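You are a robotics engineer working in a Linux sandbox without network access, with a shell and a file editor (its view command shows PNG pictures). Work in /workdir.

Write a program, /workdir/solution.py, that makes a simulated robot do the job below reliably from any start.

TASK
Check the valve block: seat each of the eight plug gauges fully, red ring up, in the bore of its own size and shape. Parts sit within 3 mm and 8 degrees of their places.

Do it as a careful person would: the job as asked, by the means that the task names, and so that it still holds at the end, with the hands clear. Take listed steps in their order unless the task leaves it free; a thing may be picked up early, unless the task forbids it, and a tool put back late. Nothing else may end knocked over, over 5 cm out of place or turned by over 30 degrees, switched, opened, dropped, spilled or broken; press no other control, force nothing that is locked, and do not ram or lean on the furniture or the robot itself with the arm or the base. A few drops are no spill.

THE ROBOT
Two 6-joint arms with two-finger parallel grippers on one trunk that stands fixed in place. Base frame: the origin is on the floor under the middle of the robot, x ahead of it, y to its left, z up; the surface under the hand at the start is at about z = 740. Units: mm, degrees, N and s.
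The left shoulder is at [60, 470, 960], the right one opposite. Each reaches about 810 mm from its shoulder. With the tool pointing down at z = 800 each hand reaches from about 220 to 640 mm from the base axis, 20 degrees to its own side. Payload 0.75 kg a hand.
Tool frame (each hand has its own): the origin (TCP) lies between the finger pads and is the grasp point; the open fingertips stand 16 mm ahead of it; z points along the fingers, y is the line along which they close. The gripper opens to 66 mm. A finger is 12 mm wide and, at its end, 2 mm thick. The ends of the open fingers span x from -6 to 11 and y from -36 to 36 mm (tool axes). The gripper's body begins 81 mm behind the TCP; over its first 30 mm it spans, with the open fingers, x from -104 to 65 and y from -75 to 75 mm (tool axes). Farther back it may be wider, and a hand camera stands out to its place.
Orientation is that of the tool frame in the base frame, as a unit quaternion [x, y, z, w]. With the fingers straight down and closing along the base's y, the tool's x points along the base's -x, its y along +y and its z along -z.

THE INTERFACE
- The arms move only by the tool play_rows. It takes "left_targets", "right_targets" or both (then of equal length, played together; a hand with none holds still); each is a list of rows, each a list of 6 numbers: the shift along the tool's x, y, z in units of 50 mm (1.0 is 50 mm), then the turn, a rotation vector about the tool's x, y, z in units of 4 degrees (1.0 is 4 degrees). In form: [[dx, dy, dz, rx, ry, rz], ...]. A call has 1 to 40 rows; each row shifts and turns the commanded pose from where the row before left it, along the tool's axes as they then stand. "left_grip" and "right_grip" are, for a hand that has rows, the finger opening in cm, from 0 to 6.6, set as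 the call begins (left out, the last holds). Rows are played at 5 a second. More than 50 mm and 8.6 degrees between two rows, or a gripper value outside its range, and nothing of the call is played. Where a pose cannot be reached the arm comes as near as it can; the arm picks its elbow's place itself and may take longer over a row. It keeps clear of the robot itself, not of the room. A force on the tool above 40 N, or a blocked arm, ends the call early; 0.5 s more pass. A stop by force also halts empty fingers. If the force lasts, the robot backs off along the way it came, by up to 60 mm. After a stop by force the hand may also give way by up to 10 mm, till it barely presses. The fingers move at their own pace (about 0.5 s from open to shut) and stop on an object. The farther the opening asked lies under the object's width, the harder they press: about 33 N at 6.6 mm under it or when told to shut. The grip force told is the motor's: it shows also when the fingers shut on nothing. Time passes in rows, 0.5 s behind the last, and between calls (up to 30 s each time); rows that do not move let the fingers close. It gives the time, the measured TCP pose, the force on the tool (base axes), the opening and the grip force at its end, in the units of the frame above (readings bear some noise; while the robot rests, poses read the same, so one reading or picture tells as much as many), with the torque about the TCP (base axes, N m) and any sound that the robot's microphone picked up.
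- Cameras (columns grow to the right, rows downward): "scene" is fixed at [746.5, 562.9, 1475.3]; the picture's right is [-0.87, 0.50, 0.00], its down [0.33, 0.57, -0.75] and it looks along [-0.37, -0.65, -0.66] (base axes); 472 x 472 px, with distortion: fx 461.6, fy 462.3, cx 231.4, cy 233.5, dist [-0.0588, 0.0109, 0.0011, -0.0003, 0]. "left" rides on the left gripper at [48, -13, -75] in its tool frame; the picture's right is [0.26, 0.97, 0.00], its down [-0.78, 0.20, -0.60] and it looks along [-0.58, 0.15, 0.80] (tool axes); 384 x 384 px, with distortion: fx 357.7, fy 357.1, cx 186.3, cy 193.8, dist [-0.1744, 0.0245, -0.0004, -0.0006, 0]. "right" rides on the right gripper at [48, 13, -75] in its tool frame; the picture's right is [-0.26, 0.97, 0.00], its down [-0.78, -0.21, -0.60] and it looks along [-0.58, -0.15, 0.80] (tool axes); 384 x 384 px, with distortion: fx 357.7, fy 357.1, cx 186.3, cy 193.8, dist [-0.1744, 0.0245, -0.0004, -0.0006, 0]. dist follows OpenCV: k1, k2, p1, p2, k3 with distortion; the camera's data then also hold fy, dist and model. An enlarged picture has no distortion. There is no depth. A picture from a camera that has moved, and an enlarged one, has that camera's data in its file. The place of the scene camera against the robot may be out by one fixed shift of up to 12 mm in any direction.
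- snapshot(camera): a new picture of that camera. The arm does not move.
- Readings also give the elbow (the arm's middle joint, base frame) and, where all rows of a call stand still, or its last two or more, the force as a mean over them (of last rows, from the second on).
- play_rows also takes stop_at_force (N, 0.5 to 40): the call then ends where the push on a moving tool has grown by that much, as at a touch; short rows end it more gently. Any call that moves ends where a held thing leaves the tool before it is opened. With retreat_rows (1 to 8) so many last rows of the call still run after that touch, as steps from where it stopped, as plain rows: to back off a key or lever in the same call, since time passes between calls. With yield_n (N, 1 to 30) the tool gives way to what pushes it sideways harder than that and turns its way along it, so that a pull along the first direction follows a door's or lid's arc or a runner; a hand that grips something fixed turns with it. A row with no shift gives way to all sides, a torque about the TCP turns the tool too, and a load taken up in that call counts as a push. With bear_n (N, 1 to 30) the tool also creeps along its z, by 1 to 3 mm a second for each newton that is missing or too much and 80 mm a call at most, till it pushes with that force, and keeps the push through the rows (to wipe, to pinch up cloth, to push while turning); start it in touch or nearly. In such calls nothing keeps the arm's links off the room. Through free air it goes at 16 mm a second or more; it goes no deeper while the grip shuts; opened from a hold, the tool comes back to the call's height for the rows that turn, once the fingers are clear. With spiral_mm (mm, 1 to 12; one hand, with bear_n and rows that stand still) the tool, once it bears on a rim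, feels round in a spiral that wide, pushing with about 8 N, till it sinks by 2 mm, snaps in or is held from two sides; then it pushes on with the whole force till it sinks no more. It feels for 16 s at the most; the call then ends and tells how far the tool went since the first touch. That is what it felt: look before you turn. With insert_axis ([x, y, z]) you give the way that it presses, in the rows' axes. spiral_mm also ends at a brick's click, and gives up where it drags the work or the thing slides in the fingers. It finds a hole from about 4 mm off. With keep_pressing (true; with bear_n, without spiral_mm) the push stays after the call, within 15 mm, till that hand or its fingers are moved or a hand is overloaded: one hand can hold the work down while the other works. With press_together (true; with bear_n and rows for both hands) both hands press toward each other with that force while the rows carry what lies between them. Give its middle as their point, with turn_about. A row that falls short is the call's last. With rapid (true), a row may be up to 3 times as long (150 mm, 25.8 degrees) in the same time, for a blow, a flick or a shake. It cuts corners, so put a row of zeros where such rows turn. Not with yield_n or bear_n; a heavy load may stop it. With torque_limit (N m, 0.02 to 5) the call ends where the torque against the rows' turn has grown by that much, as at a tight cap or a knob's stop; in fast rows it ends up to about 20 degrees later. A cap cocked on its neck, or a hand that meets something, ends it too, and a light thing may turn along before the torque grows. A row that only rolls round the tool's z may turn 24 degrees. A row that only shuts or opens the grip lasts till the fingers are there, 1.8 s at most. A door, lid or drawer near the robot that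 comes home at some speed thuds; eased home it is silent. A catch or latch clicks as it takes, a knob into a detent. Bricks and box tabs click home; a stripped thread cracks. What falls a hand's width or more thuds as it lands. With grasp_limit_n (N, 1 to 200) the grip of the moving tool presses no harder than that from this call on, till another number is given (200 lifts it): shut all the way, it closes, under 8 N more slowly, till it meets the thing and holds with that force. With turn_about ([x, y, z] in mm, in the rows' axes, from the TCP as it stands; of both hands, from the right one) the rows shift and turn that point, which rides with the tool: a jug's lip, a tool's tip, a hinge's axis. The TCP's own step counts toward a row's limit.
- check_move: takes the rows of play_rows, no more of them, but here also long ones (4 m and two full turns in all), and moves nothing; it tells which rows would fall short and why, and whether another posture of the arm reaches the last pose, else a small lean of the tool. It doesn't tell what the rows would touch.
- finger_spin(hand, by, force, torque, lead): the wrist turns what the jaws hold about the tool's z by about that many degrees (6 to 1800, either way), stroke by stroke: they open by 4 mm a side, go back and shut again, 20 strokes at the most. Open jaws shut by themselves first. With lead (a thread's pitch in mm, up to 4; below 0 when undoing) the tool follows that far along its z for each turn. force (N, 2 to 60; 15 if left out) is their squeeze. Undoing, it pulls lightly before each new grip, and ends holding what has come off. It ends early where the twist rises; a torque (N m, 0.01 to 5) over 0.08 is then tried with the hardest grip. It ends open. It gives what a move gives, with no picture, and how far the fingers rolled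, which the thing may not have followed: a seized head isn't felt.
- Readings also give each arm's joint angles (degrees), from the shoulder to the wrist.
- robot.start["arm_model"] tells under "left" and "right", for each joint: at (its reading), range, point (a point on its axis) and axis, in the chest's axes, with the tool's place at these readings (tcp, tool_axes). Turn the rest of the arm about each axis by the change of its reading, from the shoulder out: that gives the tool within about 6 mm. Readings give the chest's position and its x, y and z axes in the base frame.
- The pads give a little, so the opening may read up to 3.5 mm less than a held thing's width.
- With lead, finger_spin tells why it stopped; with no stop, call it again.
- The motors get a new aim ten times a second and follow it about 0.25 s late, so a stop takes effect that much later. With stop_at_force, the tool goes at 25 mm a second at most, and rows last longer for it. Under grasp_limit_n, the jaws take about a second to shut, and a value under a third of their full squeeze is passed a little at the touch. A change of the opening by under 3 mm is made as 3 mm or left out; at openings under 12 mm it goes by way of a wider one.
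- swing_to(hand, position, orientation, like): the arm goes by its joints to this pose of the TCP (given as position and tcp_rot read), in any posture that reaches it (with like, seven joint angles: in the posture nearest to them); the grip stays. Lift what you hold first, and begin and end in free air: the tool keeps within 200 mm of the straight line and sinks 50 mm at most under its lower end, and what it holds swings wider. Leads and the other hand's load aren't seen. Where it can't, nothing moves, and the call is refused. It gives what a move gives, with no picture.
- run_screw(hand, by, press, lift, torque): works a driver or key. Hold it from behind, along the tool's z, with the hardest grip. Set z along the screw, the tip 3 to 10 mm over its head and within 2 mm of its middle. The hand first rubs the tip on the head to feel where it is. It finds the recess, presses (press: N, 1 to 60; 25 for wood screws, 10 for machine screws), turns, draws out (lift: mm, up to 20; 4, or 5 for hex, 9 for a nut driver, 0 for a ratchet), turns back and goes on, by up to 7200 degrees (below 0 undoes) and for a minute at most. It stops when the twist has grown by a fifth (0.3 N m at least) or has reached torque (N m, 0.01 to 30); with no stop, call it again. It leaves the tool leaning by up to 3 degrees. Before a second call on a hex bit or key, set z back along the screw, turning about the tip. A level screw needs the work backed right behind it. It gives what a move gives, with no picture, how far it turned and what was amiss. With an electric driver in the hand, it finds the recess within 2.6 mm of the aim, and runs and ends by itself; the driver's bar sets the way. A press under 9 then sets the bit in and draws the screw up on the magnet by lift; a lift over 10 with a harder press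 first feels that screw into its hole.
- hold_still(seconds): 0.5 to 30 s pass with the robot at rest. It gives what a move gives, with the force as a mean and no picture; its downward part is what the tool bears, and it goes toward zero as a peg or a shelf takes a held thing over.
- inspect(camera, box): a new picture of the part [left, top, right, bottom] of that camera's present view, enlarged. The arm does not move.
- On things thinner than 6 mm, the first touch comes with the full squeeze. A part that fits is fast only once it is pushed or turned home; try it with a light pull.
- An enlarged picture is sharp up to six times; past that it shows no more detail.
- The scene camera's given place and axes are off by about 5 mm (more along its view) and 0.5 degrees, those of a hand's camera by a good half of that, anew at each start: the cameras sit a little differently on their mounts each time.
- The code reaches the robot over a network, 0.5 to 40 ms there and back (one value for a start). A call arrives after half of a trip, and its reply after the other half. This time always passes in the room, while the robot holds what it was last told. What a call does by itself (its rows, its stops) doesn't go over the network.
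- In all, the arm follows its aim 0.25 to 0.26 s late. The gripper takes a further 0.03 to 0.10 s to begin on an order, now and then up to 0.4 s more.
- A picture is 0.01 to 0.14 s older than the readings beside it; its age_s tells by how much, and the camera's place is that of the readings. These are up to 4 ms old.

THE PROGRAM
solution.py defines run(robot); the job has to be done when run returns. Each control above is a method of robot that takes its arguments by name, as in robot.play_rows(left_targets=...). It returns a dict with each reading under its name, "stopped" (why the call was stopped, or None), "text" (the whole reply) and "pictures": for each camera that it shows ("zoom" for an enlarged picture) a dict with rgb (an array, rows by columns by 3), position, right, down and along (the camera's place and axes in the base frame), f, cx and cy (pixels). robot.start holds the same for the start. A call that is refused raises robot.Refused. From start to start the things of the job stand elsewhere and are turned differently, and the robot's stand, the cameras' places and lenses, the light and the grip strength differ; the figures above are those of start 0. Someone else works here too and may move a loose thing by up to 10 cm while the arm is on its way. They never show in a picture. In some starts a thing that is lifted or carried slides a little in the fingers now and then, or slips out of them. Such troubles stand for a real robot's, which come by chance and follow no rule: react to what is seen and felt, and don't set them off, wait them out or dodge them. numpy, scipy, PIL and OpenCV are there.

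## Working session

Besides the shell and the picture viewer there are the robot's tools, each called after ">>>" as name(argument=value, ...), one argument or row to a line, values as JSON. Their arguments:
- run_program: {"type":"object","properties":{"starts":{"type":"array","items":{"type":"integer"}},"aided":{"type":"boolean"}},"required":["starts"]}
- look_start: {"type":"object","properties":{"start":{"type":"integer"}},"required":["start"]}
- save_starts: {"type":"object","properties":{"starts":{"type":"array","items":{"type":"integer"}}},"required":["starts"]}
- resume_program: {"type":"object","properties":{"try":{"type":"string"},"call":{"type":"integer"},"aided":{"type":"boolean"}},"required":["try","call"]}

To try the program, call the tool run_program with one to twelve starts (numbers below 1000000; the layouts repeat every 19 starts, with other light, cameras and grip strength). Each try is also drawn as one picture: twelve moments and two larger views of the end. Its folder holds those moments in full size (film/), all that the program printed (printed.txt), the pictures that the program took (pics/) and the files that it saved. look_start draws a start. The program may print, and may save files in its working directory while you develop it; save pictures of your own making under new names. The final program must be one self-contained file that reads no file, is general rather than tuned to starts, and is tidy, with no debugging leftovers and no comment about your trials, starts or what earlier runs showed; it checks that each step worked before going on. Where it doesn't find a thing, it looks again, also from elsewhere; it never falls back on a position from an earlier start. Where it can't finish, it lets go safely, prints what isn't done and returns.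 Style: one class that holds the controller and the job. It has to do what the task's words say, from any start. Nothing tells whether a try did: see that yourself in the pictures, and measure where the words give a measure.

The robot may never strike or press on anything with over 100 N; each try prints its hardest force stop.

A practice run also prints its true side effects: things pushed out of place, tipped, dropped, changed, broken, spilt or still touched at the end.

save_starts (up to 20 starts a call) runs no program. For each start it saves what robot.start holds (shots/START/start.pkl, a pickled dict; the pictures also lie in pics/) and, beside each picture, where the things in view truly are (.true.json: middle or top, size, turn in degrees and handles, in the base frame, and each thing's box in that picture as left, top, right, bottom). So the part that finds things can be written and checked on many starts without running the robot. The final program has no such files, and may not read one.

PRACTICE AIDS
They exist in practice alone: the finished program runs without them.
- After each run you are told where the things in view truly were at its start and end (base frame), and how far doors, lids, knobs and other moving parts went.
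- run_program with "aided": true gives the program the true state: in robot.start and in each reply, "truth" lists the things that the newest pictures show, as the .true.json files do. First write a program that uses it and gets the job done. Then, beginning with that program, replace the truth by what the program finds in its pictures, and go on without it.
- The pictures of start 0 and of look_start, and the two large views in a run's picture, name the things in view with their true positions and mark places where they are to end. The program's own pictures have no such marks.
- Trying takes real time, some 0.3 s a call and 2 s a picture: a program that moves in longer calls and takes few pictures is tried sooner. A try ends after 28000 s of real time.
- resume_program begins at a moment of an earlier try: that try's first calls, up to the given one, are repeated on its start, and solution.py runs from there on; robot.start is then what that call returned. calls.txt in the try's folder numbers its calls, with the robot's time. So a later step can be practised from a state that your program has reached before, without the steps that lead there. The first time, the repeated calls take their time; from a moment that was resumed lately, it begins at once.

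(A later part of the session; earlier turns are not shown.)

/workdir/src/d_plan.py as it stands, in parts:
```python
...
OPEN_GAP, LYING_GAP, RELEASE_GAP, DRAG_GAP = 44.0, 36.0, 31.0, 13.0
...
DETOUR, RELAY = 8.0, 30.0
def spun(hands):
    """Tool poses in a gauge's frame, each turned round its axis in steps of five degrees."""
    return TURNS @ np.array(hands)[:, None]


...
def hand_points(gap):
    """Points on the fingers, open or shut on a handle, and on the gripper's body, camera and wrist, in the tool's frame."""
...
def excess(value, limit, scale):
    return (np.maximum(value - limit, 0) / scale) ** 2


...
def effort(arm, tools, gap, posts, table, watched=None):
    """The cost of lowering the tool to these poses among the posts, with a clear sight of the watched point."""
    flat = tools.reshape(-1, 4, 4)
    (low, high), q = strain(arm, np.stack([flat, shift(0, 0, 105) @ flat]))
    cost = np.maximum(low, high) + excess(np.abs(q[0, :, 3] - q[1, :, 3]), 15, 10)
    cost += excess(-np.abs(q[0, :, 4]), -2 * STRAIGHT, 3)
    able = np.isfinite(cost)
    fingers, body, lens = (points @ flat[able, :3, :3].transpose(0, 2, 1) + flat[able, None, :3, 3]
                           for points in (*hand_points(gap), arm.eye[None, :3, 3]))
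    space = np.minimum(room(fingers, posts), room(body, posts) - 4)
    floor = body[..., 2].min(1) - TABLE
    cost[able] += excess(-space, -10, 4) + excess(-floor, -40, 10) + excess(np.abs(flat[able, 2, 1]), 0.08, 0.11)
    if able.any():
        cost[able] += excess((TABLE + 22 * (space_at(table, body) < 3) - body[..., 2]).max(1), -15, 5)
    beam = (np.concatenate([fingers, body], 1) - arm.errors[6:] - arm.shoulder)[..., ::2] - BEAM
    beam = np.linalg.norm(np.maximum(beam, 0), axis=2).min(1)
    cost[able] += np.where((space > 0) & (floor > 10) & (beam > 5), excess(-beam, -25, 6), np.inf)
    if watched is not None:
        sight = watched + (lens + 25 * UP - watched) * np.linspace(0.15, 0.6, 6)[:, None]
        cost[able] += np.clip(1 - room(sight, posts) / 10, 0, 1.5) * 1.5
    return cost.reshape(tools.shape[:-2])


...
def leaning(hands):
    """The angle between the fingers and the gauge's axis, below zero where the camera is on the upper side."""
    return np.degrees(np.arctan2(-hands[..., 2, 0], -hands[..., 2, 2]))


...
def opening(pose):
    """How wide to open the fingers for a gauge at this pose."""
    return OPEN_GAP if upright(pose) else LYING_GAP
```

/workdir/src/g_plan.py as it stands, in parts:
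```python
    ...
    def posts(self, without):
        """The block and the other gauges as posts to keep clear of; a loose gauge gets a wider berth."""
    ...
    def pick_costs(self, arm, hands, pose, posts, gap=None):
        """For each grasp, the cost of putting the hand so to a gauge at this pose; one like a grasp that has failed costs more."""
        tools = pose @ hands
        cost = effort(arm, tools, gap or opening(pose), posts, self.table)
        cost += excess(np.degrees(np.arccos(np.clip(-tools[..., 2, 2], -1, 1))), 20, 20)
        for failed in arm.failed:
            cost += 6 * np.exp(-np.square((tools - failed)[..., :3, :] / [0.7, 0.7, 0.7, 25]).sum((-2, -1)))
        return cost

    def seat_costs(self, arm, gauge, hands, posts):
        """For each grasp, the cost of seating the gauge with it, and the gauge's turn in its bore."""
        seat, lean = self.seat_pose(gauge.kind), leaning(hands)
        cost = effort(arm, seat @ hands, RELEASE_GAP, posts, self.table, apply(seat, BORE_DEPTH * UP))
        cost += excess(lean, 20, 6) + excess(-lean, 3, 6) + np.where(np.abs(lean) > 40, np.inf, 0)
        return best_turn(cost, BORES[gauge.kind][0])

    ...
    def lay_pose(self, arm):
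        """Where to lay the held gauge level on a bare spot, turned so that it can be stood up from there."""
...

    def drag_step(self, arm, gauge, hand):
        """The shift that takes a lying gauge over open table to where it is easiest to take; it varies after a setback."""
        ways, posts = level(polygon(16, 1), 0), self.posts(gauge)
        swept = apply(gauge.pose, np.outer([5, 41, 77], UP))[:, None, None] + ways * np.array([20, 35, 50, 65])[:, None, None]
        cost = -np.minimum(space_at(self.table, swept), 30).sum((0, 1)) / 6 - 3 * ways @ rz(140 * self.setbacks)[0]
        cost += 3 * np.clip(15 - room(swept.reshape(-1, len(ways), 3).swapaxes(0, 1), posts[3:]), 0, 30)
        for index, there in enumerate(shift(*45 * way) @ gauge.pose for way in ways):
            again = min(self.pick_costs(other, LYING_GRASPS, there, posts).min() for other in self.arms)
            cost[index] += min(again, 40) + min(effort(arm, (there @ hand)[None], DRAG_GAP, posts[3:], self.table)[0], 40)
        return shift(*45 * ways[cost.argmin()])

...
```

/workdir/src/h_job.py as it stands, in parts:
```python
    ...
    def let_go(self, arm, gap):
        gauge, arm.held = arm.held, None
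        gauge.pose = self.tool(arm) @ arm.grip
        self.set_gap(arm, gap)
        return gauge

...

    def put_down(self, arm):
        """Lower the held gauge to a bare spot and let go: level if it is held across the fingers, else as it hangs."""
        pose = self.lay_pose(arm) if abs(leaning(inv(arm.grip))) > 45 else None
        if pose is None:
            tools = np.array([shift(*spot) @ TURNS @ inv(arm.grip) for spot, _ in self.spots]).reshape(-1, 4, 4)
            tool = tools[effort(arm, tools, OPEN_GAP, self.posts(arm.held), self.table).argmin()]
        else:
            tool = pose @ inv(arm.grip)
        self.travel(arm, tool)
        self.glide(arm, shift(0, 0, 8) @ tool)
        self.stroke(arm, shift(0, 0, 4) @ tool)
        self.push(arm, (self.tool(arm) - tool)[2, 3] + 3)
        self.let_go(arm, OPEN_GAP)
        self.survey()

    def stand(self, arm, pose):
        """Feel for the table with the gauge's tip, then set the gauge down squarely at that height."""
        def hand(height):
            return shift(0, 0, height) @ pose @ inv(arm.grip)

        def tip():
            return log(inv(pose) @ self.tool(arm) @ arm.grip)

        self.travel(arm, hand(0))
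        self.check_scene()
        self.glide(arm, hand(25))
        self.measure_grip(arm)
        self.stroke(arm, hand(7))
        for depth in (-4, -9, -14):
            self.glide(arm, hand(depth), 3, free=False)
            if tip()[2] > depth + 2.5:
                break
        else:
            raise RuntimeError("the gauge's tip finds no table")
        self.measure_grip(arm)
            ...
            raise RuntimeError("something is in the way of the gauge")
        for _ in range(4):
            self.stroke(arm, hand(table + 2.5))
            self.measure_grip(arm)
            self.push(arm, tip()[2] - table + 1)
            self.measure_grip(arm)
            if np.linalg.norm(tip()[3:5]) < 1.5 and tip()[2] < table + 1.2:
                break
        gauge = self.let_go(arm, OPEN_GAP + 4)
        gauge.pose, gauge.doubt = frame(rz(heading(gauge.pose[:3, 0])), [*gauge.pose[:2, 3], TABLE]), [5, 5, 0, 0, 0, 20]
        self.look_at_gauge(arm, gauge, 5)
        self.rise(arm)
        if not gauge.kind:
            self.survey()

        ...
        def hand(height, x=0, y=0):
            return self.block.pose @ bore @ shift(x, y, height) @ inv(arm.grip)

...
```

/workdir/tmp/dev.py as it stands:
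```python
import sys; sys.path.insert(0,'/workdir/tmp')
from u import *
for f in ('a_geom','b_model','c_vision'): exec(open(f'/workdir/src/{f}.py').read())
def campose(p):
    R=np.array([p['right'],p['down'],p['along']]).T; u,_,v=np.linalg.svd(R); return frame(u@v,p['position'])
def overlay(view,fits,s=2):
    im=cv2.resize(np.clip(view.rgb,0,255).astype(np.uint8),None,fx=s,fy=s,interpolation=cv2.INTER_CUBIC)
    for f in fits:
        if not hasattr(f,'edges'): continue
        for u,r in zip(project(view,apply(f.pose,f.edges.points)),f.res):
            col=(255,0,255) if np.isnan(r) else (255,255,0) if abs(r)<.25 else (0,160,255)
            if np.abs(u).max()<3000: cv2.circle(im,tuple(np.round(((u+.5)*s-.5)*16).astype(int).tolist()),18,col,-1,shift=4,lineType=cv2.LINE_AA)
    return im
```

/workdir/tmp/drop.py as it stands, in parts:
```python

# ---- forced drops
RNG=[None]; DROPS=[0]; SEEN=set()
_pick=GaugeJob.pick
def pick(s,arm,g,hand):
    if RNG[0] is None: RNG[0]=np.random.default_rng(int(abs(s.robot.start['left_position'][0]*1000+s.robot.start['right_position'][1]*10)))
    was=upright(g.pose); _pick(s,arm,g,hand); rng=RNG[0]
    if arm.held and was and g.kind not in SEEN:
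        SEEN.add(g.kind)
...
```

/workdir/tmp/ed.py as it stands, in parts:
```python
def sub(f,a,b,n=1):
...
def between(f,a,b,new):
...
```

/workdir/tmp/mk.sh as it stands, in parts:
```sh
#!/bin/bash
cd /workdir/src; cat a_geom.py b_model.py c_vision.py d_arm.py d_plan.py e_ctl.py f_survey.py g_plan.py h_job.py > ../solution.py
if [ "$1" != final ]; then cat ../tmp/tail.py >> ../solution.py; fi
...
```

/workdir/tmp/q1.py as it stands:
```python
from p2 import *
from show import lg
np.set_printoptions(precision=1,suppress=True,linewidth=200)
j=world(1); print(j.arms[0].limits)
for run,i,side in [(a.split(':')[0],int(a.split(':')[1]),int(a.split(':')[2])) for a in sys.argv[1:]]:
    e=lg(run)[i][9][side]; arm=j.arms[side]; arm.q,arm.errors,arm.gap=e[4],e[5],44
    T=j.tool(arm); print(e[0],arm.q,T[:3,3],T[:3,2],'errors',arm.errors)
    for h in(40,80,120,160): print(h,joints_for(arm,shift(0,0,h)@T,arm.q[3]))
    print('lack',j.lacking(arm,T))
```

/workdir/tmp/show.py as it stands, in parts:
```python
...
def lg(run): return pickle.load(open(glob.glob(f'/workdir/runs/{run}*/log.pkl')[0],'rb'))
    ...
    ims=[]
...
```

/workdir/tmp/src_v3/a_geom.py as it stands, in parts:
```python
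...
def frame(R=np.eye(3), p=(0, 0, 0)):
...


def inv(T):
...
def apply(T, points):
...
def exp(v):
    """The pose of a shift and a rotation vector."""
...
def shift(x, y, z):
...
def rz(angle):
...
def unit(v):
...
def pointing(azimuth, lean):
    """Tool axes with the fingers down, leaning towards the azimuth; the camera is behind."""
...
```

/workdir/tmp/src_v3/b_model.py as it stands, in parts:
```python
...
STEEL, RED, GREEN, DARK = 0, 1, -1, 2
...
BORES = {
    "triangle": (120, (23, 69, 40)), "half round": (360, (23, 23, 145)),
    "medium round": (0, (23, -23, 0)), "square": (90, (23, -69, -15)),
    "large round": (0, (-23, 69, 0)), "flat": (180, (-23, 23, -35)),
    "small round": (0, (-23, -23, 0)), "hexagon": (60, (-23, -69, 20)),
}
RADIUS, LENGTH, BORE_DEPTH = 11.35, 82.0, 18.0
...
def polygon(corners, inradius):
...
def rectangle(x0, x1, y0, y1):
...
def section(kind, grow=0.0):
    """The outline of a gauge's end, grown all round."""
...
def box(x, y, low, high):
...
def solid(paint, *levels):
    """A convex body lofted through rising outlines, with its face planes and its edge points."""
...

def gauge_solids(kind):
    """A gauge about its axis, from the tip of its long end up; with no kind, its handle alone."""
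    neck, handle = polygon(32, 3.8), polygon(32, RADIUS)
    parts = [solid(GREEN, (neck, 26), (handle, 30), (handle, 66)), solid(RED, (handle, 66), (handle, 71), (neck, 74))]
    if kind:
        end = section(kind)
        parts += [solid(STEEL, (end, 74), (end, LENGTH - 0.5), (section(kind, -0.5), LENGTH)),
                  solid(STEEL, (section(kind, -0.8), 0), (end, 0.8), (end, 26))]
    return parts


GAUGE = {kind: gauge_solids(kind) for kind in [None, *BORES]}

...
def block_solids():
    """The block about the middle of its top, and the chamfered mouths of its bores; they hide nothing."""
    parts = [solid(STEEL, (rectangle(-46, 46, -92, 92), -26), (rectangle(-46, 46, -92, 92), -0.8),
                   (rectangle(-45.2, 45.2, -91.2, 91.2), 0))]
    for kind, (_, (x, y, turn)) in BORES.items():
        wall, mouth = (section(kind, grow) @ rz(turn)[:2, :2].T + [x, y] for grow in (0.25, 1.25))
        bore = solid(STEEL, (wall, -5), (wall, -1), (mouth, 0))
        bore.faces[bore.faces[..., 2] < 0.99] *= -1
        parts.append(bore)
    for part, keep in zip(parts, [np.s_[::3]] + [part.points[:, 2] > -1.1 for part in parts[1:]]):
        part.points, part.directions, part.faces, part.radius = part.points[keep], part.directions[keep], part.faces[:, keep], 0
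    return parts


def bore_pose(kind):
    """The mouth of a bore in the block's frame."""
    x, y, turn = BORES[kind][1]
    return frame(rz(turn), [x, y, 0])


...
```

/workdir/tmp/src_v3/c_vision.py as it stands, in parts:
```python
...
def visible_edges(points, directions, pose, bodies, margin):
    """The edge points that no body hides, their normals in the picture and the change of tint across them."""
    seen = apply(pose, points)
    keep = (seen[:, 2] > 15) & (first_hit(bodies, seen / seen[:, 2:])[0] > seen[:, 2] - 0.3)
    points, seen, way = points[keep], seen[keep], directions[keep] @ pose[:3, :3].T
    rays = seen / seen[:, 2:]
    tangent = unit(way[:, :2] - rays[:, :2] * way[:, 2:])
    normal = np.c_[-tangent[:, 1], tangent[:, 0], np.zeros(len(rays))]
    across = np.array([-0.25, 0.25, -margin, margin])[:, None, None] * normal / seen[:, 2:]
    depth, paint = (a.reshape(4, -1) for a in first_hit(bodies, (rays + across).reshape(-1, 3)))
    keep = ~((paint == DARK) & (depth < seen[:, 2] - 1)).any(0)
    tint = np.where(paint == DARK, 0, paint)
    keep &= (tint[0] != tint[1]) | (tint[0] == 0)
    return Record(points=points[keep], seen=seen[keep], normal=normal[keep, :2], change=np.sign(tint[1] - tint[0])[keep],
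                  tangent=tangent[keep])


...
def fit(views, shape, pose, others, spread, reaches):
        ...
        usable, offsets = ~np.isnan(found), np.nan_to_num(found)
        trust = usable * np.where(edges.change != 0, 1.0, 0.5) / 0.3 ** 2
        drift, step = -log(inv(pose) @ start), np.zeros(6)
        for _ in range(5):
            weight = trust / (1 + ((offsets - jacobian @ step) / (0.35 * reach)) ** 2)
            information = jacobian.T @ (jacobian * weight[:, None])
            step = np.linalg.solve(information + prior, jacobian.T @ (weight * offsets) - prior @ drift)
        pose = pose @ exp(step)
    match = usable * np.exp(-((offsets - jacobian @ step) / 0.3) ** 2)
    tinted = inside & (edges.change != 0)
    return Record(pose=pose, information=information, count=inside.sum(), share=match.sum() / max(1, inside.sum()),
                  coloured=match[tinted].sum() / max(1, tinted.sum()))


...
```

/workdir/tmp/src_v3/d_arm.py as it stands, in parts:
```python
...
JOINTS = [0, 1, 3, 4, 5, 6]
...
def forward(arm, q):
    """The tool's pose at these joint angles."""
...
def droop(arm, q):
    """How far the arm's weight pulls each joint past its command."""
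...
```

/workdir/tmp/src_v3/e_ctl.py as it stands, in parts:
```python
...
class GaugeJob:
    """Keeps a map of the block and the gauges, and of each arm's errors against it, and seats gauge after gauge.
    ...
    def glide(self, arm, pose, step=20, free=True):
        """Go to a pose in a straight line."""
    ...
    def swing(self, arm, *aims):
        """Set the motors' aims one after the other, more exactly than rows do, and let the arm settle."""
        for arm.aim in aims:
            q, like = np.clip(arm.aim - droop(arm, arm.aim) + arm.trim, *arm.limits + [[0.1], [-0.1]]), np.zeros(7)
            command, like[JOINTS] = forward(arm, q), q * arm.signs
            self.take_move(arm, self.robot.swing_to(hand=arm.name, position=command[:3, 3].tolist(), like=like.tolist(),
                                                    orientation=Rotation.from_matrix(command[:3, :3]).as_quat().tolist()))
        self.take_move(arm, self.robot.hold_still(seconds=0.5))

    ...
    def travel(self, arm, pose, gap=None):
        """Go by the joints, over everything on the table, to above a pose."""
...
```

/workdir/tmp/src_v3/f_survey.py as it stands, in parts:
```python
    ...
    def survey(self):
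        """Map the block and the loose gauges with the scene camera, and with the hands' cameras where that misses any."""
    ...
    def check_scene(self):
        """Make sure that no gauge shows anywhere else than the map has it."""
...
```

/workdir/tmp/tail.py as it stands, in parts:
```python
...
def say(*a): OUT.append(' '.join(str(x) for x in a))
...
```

```bash
cd /workdir/tmp; python3 q1.py 036_start39:255:0; grep -n "^DRAG left 105 t=1635" -B6 -A12 ../runs/036_start43/trace.txt | cut -c1-170;  grep  "G None" ../runs/036_start43/trace.txt | cut -c1-150 | uniq | tail -22
```

```text
[[-175. -104.    2. -175. -105. -175.]
 [ 175.   70.  178.  175.  126.  175.]]
left [-34.3  55.9  62.  -13.4  83.2 -28.7] [431.2 162.1 761. ] [-0.4 -0.1 -0.9] errors [ 0.7 -0.3  0.4 -4.6 -1.5  1.   2.4 10.6  0.7]
40 [-34.3  51.7  62.  -13.3  87.2 -30. ]
80 [-34.3  48.2  60.7 -13.2  91.8 -31.5]
120 [-34.3  45.4  58.1 -13.3  97.  -33.1]
160 [-34.3  43.5  53.8 -13.6 102.8 -35.1]
lack 100.02471817435332
1604-    #1113 sits hexagon n267 s0.61 c0.78 [ 0.2 -0.3  0.3 -0.2  0.2  0.2]
1605-    #1114 sits square n228 s0.70 c0.83 [-0.3 -0.6  0.3  0.   0.3 -0.1]
1606-    #1115 sits large round n246 s0.63 c0.76 [ 0.1  0.2 -0.1 -0.  -0.2 -0. ]
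1607-    #1116 add_gauge None n127 s0.74 c0.74 [ -2.9  -8.7   1.6 -23.8  19.3   0. ]
1608-  block [ 461.  -166.9  766. ] -0.7 spots 14 clutter []
1609-  G None [697.4  64.6 750.4] tilt 90 margin 0.00 truth WRONG half round [ 3.5 -2.6 -0.6] yaw -96 tilt 90
1610:DRAG left 105 t=1635 c=1820
1611-    play 1822 22 free  OFF [ 7.9 -0.4  0.7  0.1  0.5  0.4] q [-37.1  44.9  68.2   4.8  21.7 -85.2] 
1612-    #1117 look_at_gauge None n105 s0.78 c0.78 [ 1.  -0.2  0.4  0.  -0.7 -0. ]
1613-    play 1824 6 free  OFF [-6.6  1.2 -1.3 -0.4 -0.5 -0.8] q [-29.8  59.   40.3  -4.7  35.3 -72.3] 
1614-    #1118 look_at_gauge None n110 s0.64 c0.64 [-5.4  2.2  1.   2.4  6.1  0. ]
1615-    play 1835 14 push  OFF [ -3.9 -11.3  -8.7   1.2  -0.3  -0.3] q [-28.4  57.4  62.7 -32.9  17.3 -45.3] 
1616-SURVEY t=1660 c=1835
1617-!! play the left arm doesn't get where it should
1618-SURVEY t=1664 c=1838
1619-    #1119 find_block block n514 s0.59 c0.39 [ 0.1 -0.  -0.1 -0.1  0.3 -0. ]
1620-    #1120 sits triangle n259 s0.62 c0.81 [ 0.4  0.1 -0.3 -0.2 -0.2  0.3]
1621-    #1121 sits small round n227 s0.63 c0.75 [ 0.4 -0.1  0.7 -0.2  0.  -0. ]
1622-    #1122 sits medium round n227 s0.69 c0.81 [-0.1 -0.4  0.5  0.1  0.3 -0. ]
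  G None [ 606.7 -171.7  750.7] tilt 93 margin 0.00 truth WRONG half round [ 0.7 -1.8 -1.3] yaw 180 tilt 90
  G None [687.5  72.3 751.5] tilt 91 margin 0.00 truth WRONG half round [ 3.5 -3.8 -0.5] yaw -110 tilt 90
  G None [687.5  72.1 751.7] tilt 91 margin 0.00 truth WRONG half round [ 3.5 -4.  -0.3] yaw -112 tilt 90
  G None [687.5  72.3 751.5] tilt 91 margin 0.00 truth WRONG half round [ 3.5 -3.8 -0.5] yaw -112 tilt 90
  G None [687.5  72.3 751.5] tilt 91 margin 0.00 truth WRONG half round [ 3.5 -3.8 -0.5] yaw -110 tilt 90
  G None [687.5  72.  751.8] tilt 91 margin 0.00 truth WRONG half round [ 3.5 -4.1 -0.2] yaw -112 tilt 90
  G None [ 519.8 -391.1  755. ] tilt 90 margin 0.00 truth WRONG hexagon [-2.2 -2.3  3. ] yaw -29 tilt 90
  G None [687.5  72.5 751.3] tilt 91 margin 0.00 truth WRONG half round [ 3.5 -3.6 -0.7] yaw -112 tilt 90
  G None [687.5  72.4 751.5] tilt 91 margin 0.00 truth WRONG half round [ 3.5 -3.8 -0.5] yaw -111 tilt 90
  G None [687.5  71.3 752.7] tilt 91 margin 0.00 truth WRONG half round [ 3.5 -4.8  0.7] yaw 178 tilt 90
  G None [342.  -74.7 757.1] tilt 91 margin 0.00 truth WRONG square [ 4.1 -2.8  5.1] yaw -44 tilt 90
  G None [687.5  72.2 751.7] tilt 91 margin 0.00 truth WRONG half round [ 3.5 -3.9 -0.3] yaw -112 tilt 90
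  G None [687.6  72.8 751.1] tilt 91 margin 0.00 truth WRONG half round [ 3.6 -3.3 -0.9] yaw 175 tilt 90
  G None [690.   72.  750.5] tilt 91 margin 0.00 truth WRONG half round [ 3.1 -3.1 -0.5] yaw -178 tilt 90
  G None [693.5  68.  750.9] tilt 91 margin 0.00 truth WRONG half round [ 3.5 -3.1 -0.1] yaw -179 tilt 90
  G None [697.4  64.6 750.4] tilt 90 margin 0.00 truth WRONG half round [ 3.5 -2.6 -0.6] yaw -96 tilt 90
  G None [699.9  62.4 750.4] tilt 91 margin 0.00 truth WRONG half round [ 2.9 -2.7 -0.6] yaw 180 tilt 90
  G None [699.9  62.6 750.1] tilt 91 margin 0.00 truth WRONG half round [ 3.  -2.5 -0.9] yaw 180 tilt 90
  G None [699.9  62.5 750.3] tilt 91 margin 0.00 truth WRONG half round [ 2.9 -2.6 -0.7] yaw 180 tilt 90
  G None [699.9  62.4 750.3] tilt 91 margin 0.00 truth WRONG half round [ 2.9 -2.7 -0.7] yaw 180 tilt 90
  G None [700.   61.6 751.2] tilt 91 margin 0.00 truth WRONG half round [ 3.  -3.6  0.2] yaw 180 tilt 90
  G None [699.9  62.6 750.1] tilt 90 margin 0.00 truth WRONG half round [ 2.9 -2.5 -0.9] yaw 180 tilt 90
```

```bash
cd /workdir/tmp; sed -n '120,131p' ../runs/036_start43/trace.txt | cut -c1-120; cat > q2.py <<'EOF'
from p2 import *
from show import lg
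np.set_printoptions(precision=1,suppress=True,linewidth=200)
L=lg('036_start43')
for i in(92,103,133,163): 
    e=L[i][9][1]; print(i,leaning(inv(e[3])),inv(e[3])[:3,3],inv(e[3])[:3,1],e[4])
EOF
python3 q2.py; python3 show.py 036_start43 91 92 93 102
```

```text
    #92 measure_grip None n86 s0.61 c0.61 [ 1.  -0.5  0.7 -0.1 -0.3  0. ]
    #93 measure_grip None n87 s0.62 c0.62 [ 1.4  0.   1.2 -0.2 -0.6 -0. ]
    #94 measure_grip None n87 s0.62 c0.62 [-0.3  0.1 -0.2  0.1  0.2 -0. ]
    #95 measure_grip None n87 s0.60 c0.60 [-9.9  0.9  2.6  0.9 11.2 -0. ]
    #96 measure_grip None n87 s0.62 c0.62 [-0.4  0.1 -0.2  0.1  0.3 -0. ]
    #97 measure_grip None n86 s0.60 c0.60 [ 13.6  -1.1   2.2  -1.3 -12.5  -0. ]
    #98 measure_grip None n86 s0.60 c0.60 [-0.2  0.  -0.2  0.   0.1 -0. ]
    #99 measure_grip None n82 s0.29 c0.29 [-15.2   0.8   0.5   0.4  23.5  -0.7]
    #100 measure_grip None n86 s0.61 c0.61 [-1.1  1.   0.1  1.4  0.8 -0. ]
    #101 measure_grip None n90 s0.71 c0.71 [ 1.6  3.3 -0.7  3.1 -3.5 -0. ]
    #102 measure_grip None n89 s0.72 c0.72 [-0.   0.1  0.3  0.1  0.   0. ]
LAY None t=87 c=83
92 120.05473260951345 [-11.4   0.7  46.6] [ 0.1  1.  -0. ] [29.  40.5 72.1  2.1 37.4 -8.6]
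103 141.8316502638717 [-4.7 -1.  43.7] [ 0.1  1.  -0.1] [-23.7 -19.4 119.5   3.3  79.8  -2.3]
133 144.11675452727584 [-7.4 -0.6 41.9] [ 0.1  1.  -0.1] [-23.8 -19.5 119.6   3.4  79.8  -2.4]
163 145.08706380221315 [-9.  -0.4 38.9] [ 0.1  1.  -0.1] [-23.7 -19.6 119.7   3.4  79.3  -2.7]
```

View /workdir/tmp/z.png

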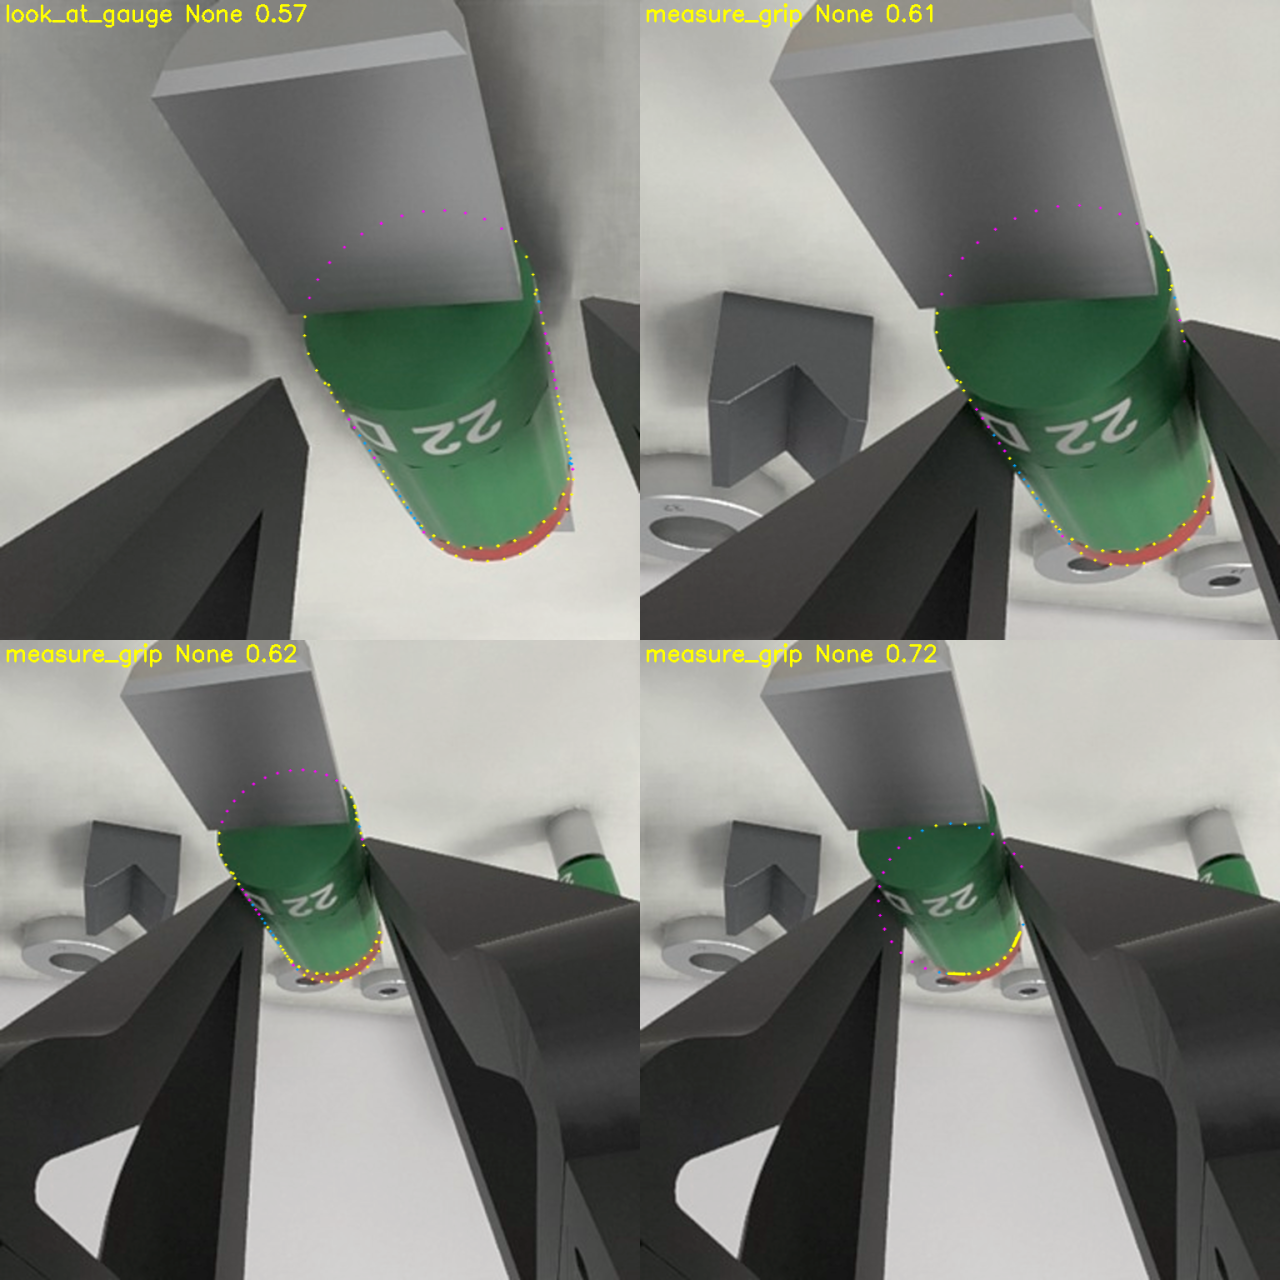

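```bash
cd /workdir/tmp; cat > e3.py <<'EOF'
from ed import *
between('b_model.py','def gauge_solids(kind):','GAUGE = {','''def thinned(body, keep):
    """The body with only some of its edge points."""
    return Record(**{**vars(body), "points": body.points[keep], "directions": body.directions[keep], "faces": body.faces[:, keep]})


def gauge_solids(kind):
    """A gauge about its axis, from the tip of its long end up; with no kind, its ends only hide what is behind them."""
    neck, handle, name = polygon(32, 3.8), polygon(32, RADIUS), kind or "medium round"
    ends = [solid(STEEL, (section(name), 74), (section(name), LENGTH - 0.5), (section(name, -0.5), LENGTH)),
            solid(STEEL, (section(name, -0.8), 0), (section(name), 0.8), (section(name), 26))]
    return [solid(GREEN, (neck, 26), (handle, 30), (handle, 66)), solid(RED, (handle, 66), (handle, 71), (neck, 74)),
            *(end if kind else thinned(end, []) for end in ends)]


''')
between('b_model.py','    parts = [solid(STEEL, (rectangle(-46, 46, -92, 92), -26)','def bore_pose','''    block = solid(STEEL, (rectangle(-46, 46, -92, 92), -26), (rectangle(-46, 46, -92, 92), -0.8),
                  (rectangle(-45.2, 45.2, -91.2, 91.2), 0))
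    parts = [thinned(block, np.s_[::3])]
    for kind, (_, (x, y, turn)) in BORES.items():
        wall, mouth = (section(kind, grow) @ rz(turn)[:2, :2].T + [x, y] for grow in (0.25, 1.25))
        bore = solid(STEEL, (wall, -5), (wall, -1), (mouth, 0))
        bore.faces[bore.faces[..., 2] < 0.99] *= -1
        parts.append(thinned(bore, bore.points[:, 2] > -1.1))
    for part in parts:
        part.radius = 0
    return parts


''')
sub('c_vision.py','''    tangent = unit(way[:, :2] - rays[:, :2] * way[:, 2:])
''','''    stretch = way[:, :2] - rays[:, :2] * way[:, 2:]
    tangent = unit(stretch)
''')
sub('c_vision.py','''                  tangent=tangent[keep])''','''                  tangent=tangent[keep], length=np.minimum(np.linalg.norm(stretch[keep], axis=1) / 0.4, 1))''')
sub('c_vision.py','''    match = usable * np.exp(-((offsets - jacobian @ step) / 0.3) ** 2)
    tinted = inside & (edges.change != 0)
    return Record(pose=pose, information=information, count=inside.sum(), share=match.sum() / max(1, inside.sum()),
                  coloured=match[tinted].sum() / max(1, tinted.sum()))
''','''    match = usable * np.exp(-((offsets - jacobian @ step) / 0.3) ** 2) * edges.length
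    share, coloured = (match[part].sum() / max(1, edges.length[part].sum()) for part in (inside, inside & (edges.change != 0)))
    return Record(pose=pose, information=information, count=inside.sum(), share=share, coloured=coloured)
''')
# aims follow the clipped command
sub('e_ctl.py','''        for arm.aim in aims:
            q, like = np.clip(arm.aim - droop(arm, arm.aim) + arm.trim, *arm.limits + [[0.1], [-0.1]]), np.zeros(7)
            command, like[JOINTS] = forward(arm, q), q * arm.signs
''','''        for aim in aims:
            offset = arm.trim - droop(arm, aim)
            q, like = np.clip(aim + offset, *arm.limits + [[0.1], [-0.1]]), np.zeros(7)
            command, like[JOINTS], arm.aim = forward(arm, q), q * arm.signs, q - offset
''')
# failed poses count everywhere
sub('d_plan.py','''    able = np.isfinite(cost)
''','''    for failed in arm.failed:
        cost += 6 * np.exp(-np.square((flat - failed)[:, :3] / [0.7, 0.7, 0.7, 25]).sum((1, 2)))
    able = np.isfinite(cost)
''')
sub('d_plan.py','''with a clear sight of the watched point."""''','''with a clear sight of the watched point.

    A pose like one at which the arm has failed costs more.
    """''')
between('g_plan.py','        """For each grasp, the cost of putting the hand so','    def seat_costs','''        """For each grasp, the cost of putting the hand so to a gauge at this pose."""
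        tools = pose @ hands
        slant = np.degrees(np.arccos(np.clip(-tools[..., 2, 2], -1, 1)))
        return effort(arm, tools, gap or opening(pose), posts, self.table) + excess(slant, 20, 20)

''')
between('h_job.py','    def put_down(self, arm):','        self.travel(arm, tool)','''    def put_down(self, arm):
        """Lower the held gauge to a bare spot and let go: level if it is held across the fingers, else as the grip allows."""
        pose = self.lay_pose(arm) if abs(leaning(inv(arm.grip))) > 45 else None
        tool = self.rest_pose(arm) if pose is None else pose @ inv(arm.grip)
        arm.failed.append(tool)
''')
sub('h_job.py','''        self.let_go(arm, OPEN_GAP)
        self.survey()
''','''        self.let_go(arm, OPEN_GAP)
        arm.failed.pop()
        self.survey()
''')
sub('g_plan.py','''    def drag_step(self''','''    def rest_pose(self, arm):
        """A tool pose that brings the held gauge down on a bare spot: upright if the grip allows, else with the fingers down."""
        down = frame(pointing(0, 0))
        down[2, 3] = -apply(down, np.vstack([apply(arm.grip, box(8, 8, 0, LENGTH)), hand_points(OPEN_GAP)[0]]))[:, 2].min()
        tools = np.array([shift(*spot) @ spun([inv(arm.grip), down]) for spot, _ in self.spots])
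        cost = effort(arm, tools, OPEN_GAP, self.posts(arm.held), self.table) + [[0], [RELAY]]
        if not np.isfinite(cost).any():
            raise RuntimeError("no bare spot is within reach")
        return tools.reshape(-1, 4, 4)[cost.argmin()]

    def drag_step(self''')
sub('h_job.py','''        self.travel(arm, hand(0))
        self.check_scene()
        self.glide(arm, hand(25))
''','''        arm.failed.append(hand(0))
        self.travel(arm, hand(0))
        self.check_scene()
        self.glide(arm, hand(25))
''')
sub('h_job.py','''        gauge = self.let_go(arm, OPEN_GAP + 4)
''','''        gauge = self.let_go(arm, OPEN_GAP + 4)
        arm.failed.pop()
''')
EOF
python3 e3.py
cat >> tail.py <<'EOF'
_play=GaugeJob.play; _swing=GaugeJob.swing
def play(s,arm,path,gap=None,free=True):
    q0,a0=arm.q,arm.aim; SW.clear()
    try: _play(s,arm,path,gap,free)
    except RuntimeError as e:
        if 'should' in str(e): say('   ASTRAY from',q0,'aim',a0-q0,'goal',path[-1],'rows',[x-path[-1] for x in SW],'end',arm.q-path[-1],'trim',arm.trim,'roll',s.reading[arm.name+'_joint angles'][2],s.reading[arm.name+'_force'])
        raise
SW=[]
def swing(s,arm,*aims): SW.append(arm.q); _swing(s,arm,*aims)
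GaugeJob.play=play; GaugeJob.swing=swing
EOF
./mk.sh dev drop.py; OMP_NUM_THREADS=1 python3 p2.py 1 1 2
```

```text
1620 solution.py
1 8/8 w4  7s
2 8/8 w4 halL45:2>T10@403,279 11s
```

>>> run_program(
  starts=[39,43],
  aided=true,
)

```text
start 39: the program ran to its end; ended at 609 s after 660 calls; force stops 0; side effects: plug gauge large round on the floor; picture: runs/037_start39/film.png
truly, at the start (base frame, mm): square plug gauge middle [324.0, 149.0, 781.0], turned 176.0 degrees; small round plug gauge middle [363.0, -57.0, 781.0], turned -34.0 degrees; triangle plug gauge middle [522.0, 135.0, 781.0], turned -133.0 degrees; large round plug gauge middle [308.0, -77.0, 781.0], turned 4.0 degrees; medium round plug gauge middle [325.0, -230.0, 781.0], turned -98.0 degrees; flat plug gauge middle [632.0, -201.0, 781.0], turned -19.0 degrees; hexagon plug gauge middle [588.0, -128.0, 781.0], turned -162.0 degrees; half round plug gauge middle [323.0, -134.0, 781.0], turned 18.0 degrees; gauge holder middle [458.0, 43.0, 748.0], turned -90.0 degrees; brown mailer right inner wall middle [390.0, 270.0, 741.0], turned to 0.0 degrees (shut 90.0, open 0.0); brown mailer right wall top middle [390.0, 297.0, 741.0], turned to 0.0 degrees (shut 90.0, open 0.0); brown mailer right front ear middle [314.0, 330.0, 741.0], turned to -0.0 degrees (shut 90.0, open 0.0); brown mailer right outer wall middle [390.0, 325.0, 741.0], turned to -0.0 degrees (shut 90.0, open 0.0); valve block middle [448.0, -112.0, 753.0], turned -90.0 degrees; gauge block case middle [553.0, 228.0, 752.0], turned -4.0 degrees; brown mailer right back ear middle [466.0, 330.0, 741.0], turned to 0.0 degrees (shut 90.0, open 0.0)
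truly, at the end (base frame, mm): square plug gauge middle [471.0, -181.0, 789.0], turned -150.0 degrees; small round plug gauge middle [425.0, -135.0, 789.0], turned 117.0 degrees; triangle plug gauge middle [471.0, -43.0, 789.0], turned -170.0 degrees; large round plug gauge middle [168.0, -924.0, 12.0], turned -81.0 degrees; medium round plug gauge middle [471.0, -135.0, 789.0], turned -146.0 degrees; flat plug gauge middle [425.0, -89.0, 789.0], turned -35.0 degrees; hexagon plug gauge middle [425.0, -181.0, 789.0], turned -130.0 degrees; half round plug gauge middle [471.0, -89.0, 789.0], turned 55.0 degrees; brown mailer left front ear middle [314.0, 546.0, 741.0], turned to -0.0 degrees (shut 90.0, open 0.0); brown mailer left outer wall middle [390.0, 551.0, 741.0], turned to -0.0 degrees (shut 90.0, open 0.0); brown mailer left wall top middle [390.0, 579.0, 741.0], turned to 0.0 degrees (shut 90.0, open 0.0); brown mailer left inner wall middle [390.0, 606.0, 741.0], turned to 0.0 degrees (shut 90.0, open 0.0); brown mailer front wall middle [313.0, 438.0, 741.0], turned to 0.0 degrees (shut 90.0, open 0.0); brown mailer middle [390.0, 438.0, 741.0], turned -90.0 degrees; brown mailer left back ear middle [466.0, 546.0, 741.0], turned to 0.0 degrees (shut 90.0, open 0.0); brown mailer back wall middle [467.0, 438.0, 741.0], turned to -0.0 degrees (shut 90.0, open 0.0)
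truly, parts that move: brown mailer right inner wall turns from 90 (shut) to 0 (open) degrees: 0 at the start, 0 to 0 on the way, 0 at the end; brown mailer right wall top turns from 90 (shut) to 0 (open) degrees: 0 at the start, 0 to 0 on the way, 0 at the end; brown mailer right front ear turns from 90 (shut) to 0 (open) degrees: -0 at the start, -0 to -0 on the way, -0 at the end; brown mailer right outer wall turns from 90 (shut) to 0 (open) degrees: -0 at the start, -0 to -0 on the way, -0 at the end; brown mailer right back ear turns from 90 (shut) to 0 (open) degrees: 0 at the start, 0 to 0 on the way, 0 at the end; brown mailer left front ear turns from 90 (shut) to 0 (open) degrees: -0 at the start, -0 to -0 on the way, -0 at the end; brown mailer left outer wall turns from 90 (shut) to 0 (open) degrees: -0 at the start, -0 to -0 on the way, -0 at the end; brown mailer left wall top turns from 90 (shut) to 0 (open) degrees: 0 at the start, 0 to 0 on the way, 0 at the end
Looking again: the right arm was stopped: stopped in row 5 (right hand): the held thing left the tool; the commanded pose is now the measured one
Looking again: the gauge has left the fingers
Looking again: the gauge has left the fingers
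Looking again: the gauge has left the fingers
Looking again: the gauge has left the fingers
Looking again: the right arm was stopped: stopped in row 10 (right hand): the held thing left the tool; the commanded pose is now the measured one
Looking again: the gauge has left the fingers
Not seated: large round
END t=609 c=660 pictures 303 cpu 51

start 43: the program ran to its end; ended at 1177 s after 1089 calls; force stops 0; side effects: none; picture: runs/037_start43/film.png
truly, at the start (base frame, mm): square plug gauge middle [570.0, 81.0, 781.0], turned 32.0 degrees; small round plug gauge middle [311.0, -100.0, 781.0], turned -91.0 degrees; triangle plug gauge middle [319.0, 67.0, 781.0], turned -86.0 degrees; large round plug gauge middle [657.0, 10.0, 781.0], turned 13.0 degrees; medium round plug gauge middle [280.0, -141.0, 781.0], turned -168.0 degrees; flat plug gauge middle [628.0, -270.0, 781.0], turned -53.0 degrees; hexagon plug gauge middle [472.0, -377.0, 781.0], turned -11.0 degrees; half round plug gauge middle [557.0, -172.0, 781.0], turned -146.0 degrees; gauge holder middle [458.0, -317.0, 748.0], turned -90.0 degrees; valve block middle [448.0, -162.0, 753.0], turned -90.0 degrees; gauge holder middle [458.0, -7.0, 748.0], turned -90.0 degrees; brown mailer right inner wall middle [390.0, 220.0, 741.0], turned to 0.0 degrees (shut 90.0, open 0.0); brown mailer right wall top middle [390.0, 247.0, 741.0], turned to 0.0 degrees (shut 90.0, open 0.0); brown mailer right front ear middle [314.0, 280.0, 741.0], turned to -0.0 degrees (shut 90.0, open 0.0); brown mailer right outer wall middle [390.0, 275.0, 741.0], turned to -0.0 degrees (shut 90.0, open 0.0); gauge block case middle [553.0, 178.0, 752.0], turned -4.0 degrees
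truly, at the end (base frame, mm): square plug gauge middle [471.0, -231.0, 789.0], turned 30.0 degrees; small round plug gauge middle [425.0, -185.0, 789.0], turned -124.0 degrees; triangle plug gauge middle [471.0, -93.0, 789.0], turned -170.0 degrees; large round plug gauge middle [690.0, 44.0, 752.0], turned -22.0 degrees; medium round plug gauge middle [471.0, -185.0, 789.0], turned 155.0 degrees; flat plug gauge middle [425.0, -139.0, 789.0], turned -35.0 degrees; hexagon plug gauge middle [425.0, -231.0, 789.0], turned -10.0 degrees; half round plug gauge middle [471.0, -139.0, 789.0], turned 55.0 degrees; brown mailer left front ear middle [314.0, 496.0, 741.0], turned to -0.0 degrees (shut 90.0, open 0.0); brown mailer left inner wall middle [390.0, 556.0, 741.0], turned to 0.0 degrees (shut 90.0, open 0.0); brown mailer left wall top middle [390.0, 529.0, 741.0], turned to 0.0 degrees (shut 90.0, open 0.0); brown mailer left outer wall middle [390.0, 501.0, 741.0], turned to -0.0 degrees (shut 90.0, open 0.0); brown mailer front wall middle [313.0, 388.0, 741.0], turned to 0.0 degrees (shut 90.0, open 0.0); brown mailer left back ear middle [466.0, 496.0, 741.0], turned to 0.0 degrees (shut 90.0, open 0.0); brown mailer middle [390.0, 388.0, 741.0], turned -90.0 degrees; label feeder middle [564.0, 628.0, 777.0], turned -90.0 degrees
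truly, parts that move: brown mailer right inner wall turns from 90 (shut) to 0 (open) degrees: 0 at the start, 0 to 0 on the way, 0 at the end; brown mailer right wall top turns from 90 (shut) to 0 (open) degrees: 0 at the start, 0 to 0 on the way, 0 at the end; brown mailer right front ear turns from 90 (shut) to 0 (open) degrees: -0 at the start, -0 to -0 on the way, -0 at the end; brown mailer right outer wall turns from 90 (shut) to 0 (open) degrees: -0 at the start, -0 to -0 on the way, -0 at the end; brown mailer left front ear turns from 90 (shut) to 0 (open) degrees: -0 at the start, -0 to -0 on the way, -0 at the end; brown mailer left inner wall turns from 90 (shut) to 0 (open) degrees: 0 at the start, 0 to 0 on the way, 0 at the end; brown mailer left wall top turns from 90 (shut) to 0 (open) degrees: 0 at the start, 0 to 0 on the way, 0 at the end; brown mailer left outer wall turns from 90 (shut) to 0 (open) degrees: -0 at the start, -0 to -0 on the way, -0 at the end
Looking again: the gauge has left the fingers
Looking again: the right arm was stopped: stopped in row 5 (right hand): the held thing left the tool; the commanded pose is now the measured one
Looking again: the gauge has left the fingers
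Looking again: the gauge has left the fingers
Looking again: the left arm doesn't get where it should
Looking again: the right arm was stopped: stopped in row 5 (right hand): the held thing left the tool; the commanded pose is now the measured one
Looking again: the gauge has left the fingers
Looking again: the gauge has left the fingers
Looking again: the right arm was stopped: stopped in row 5 (right hand): the held thing left the tool; the commanded pose is now the measured one
Looking again: the gauge has left the fingers
Looking again: the left arm was stopped: stopped in row 8 (left hand): the held thing left the tool; the commanded pose is now the measured one
Looking again: the gauge has left the fingers
Not seated: large round
END t=1176 c=1089 pictures 508 cpu 228
```

```bash
cd /workdir/tmp; cat > sm.sh <<'EOF'
python3 /workdir/tmp/sum.py $1 | sed 's/\[!! \(pick\|play\) the gauge has left the fingers\]//g; s/!! play the \(left\|right\) arm doesn.t get where it should/ASTRAY/g; s/\[  G None[^]]*\]//g'; grep -H "   ASTRAY" /workdir/runs/$1*/trace.txt | cut -c15-330 | head -${2:-6}
EOF
chmod +x sm.sh; ./sm.sh 037
```

```text
037_start39 SV | triL30 s12/6X s4/2 | halR15 [SLIP]  SV | halR15 s5/1 | flaR25 FORC SV | flaR25 s2/1 | smaR0 FORC SV | smaR0 s3/1 | medR0 FORC SV | medR0 s2/1 | larR20 [SLIP]  SV | squR30 s3/1 | hexR25 s2/1 SV [END t=609 c=660 pictures 303 cpu 51]
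037_start43 SV | halR20 FORC SV | triR20 s2/1 | flaR20 [SLIP]  SV | NonR65 T2/0 SV | halR25 s3/1 | flaR20 FORC SV | NonL72 [ASTRAY] SV | smaR5 s2/1 | medR0 [SLIP]  SV | NonL65 T2/0 SV | medR30 s3/1 | hexR5 FORC SV | hexR5 [SLIP]  SV | hexR5 s4/1 | squL37 T2/0 | squR0 s2/1 | larL56 [SLIP]  SV DRAG SV DRAG SV DRAG SV DRAG SV DRAG SV DRAG SV DRAG SV | NonL72 T2/0 SV | flaR0 s2/1 SV [END t=1176 c=1089 pictures 508 cpu 228]
037_start43/trace.txt:   ASTRAY from [-48.6  63.1  43.    2.4  40.9 113.5] aim [-0.2  0.8  0.4 -0.2 -0.1  0.5] goal [-48.9  65.8  45.8   4.1  35.  112.3] rows [array([-0.2, -1.7,  0.4,  0.7, -0.7, -0.7])] end [-0.3 -1.3 -0.1  0.6 -0.7 -0.7] trim [0. 0. 0. 0. 0. 0.] roll 0.0 [-6.7, 6.9, 11.4]
```

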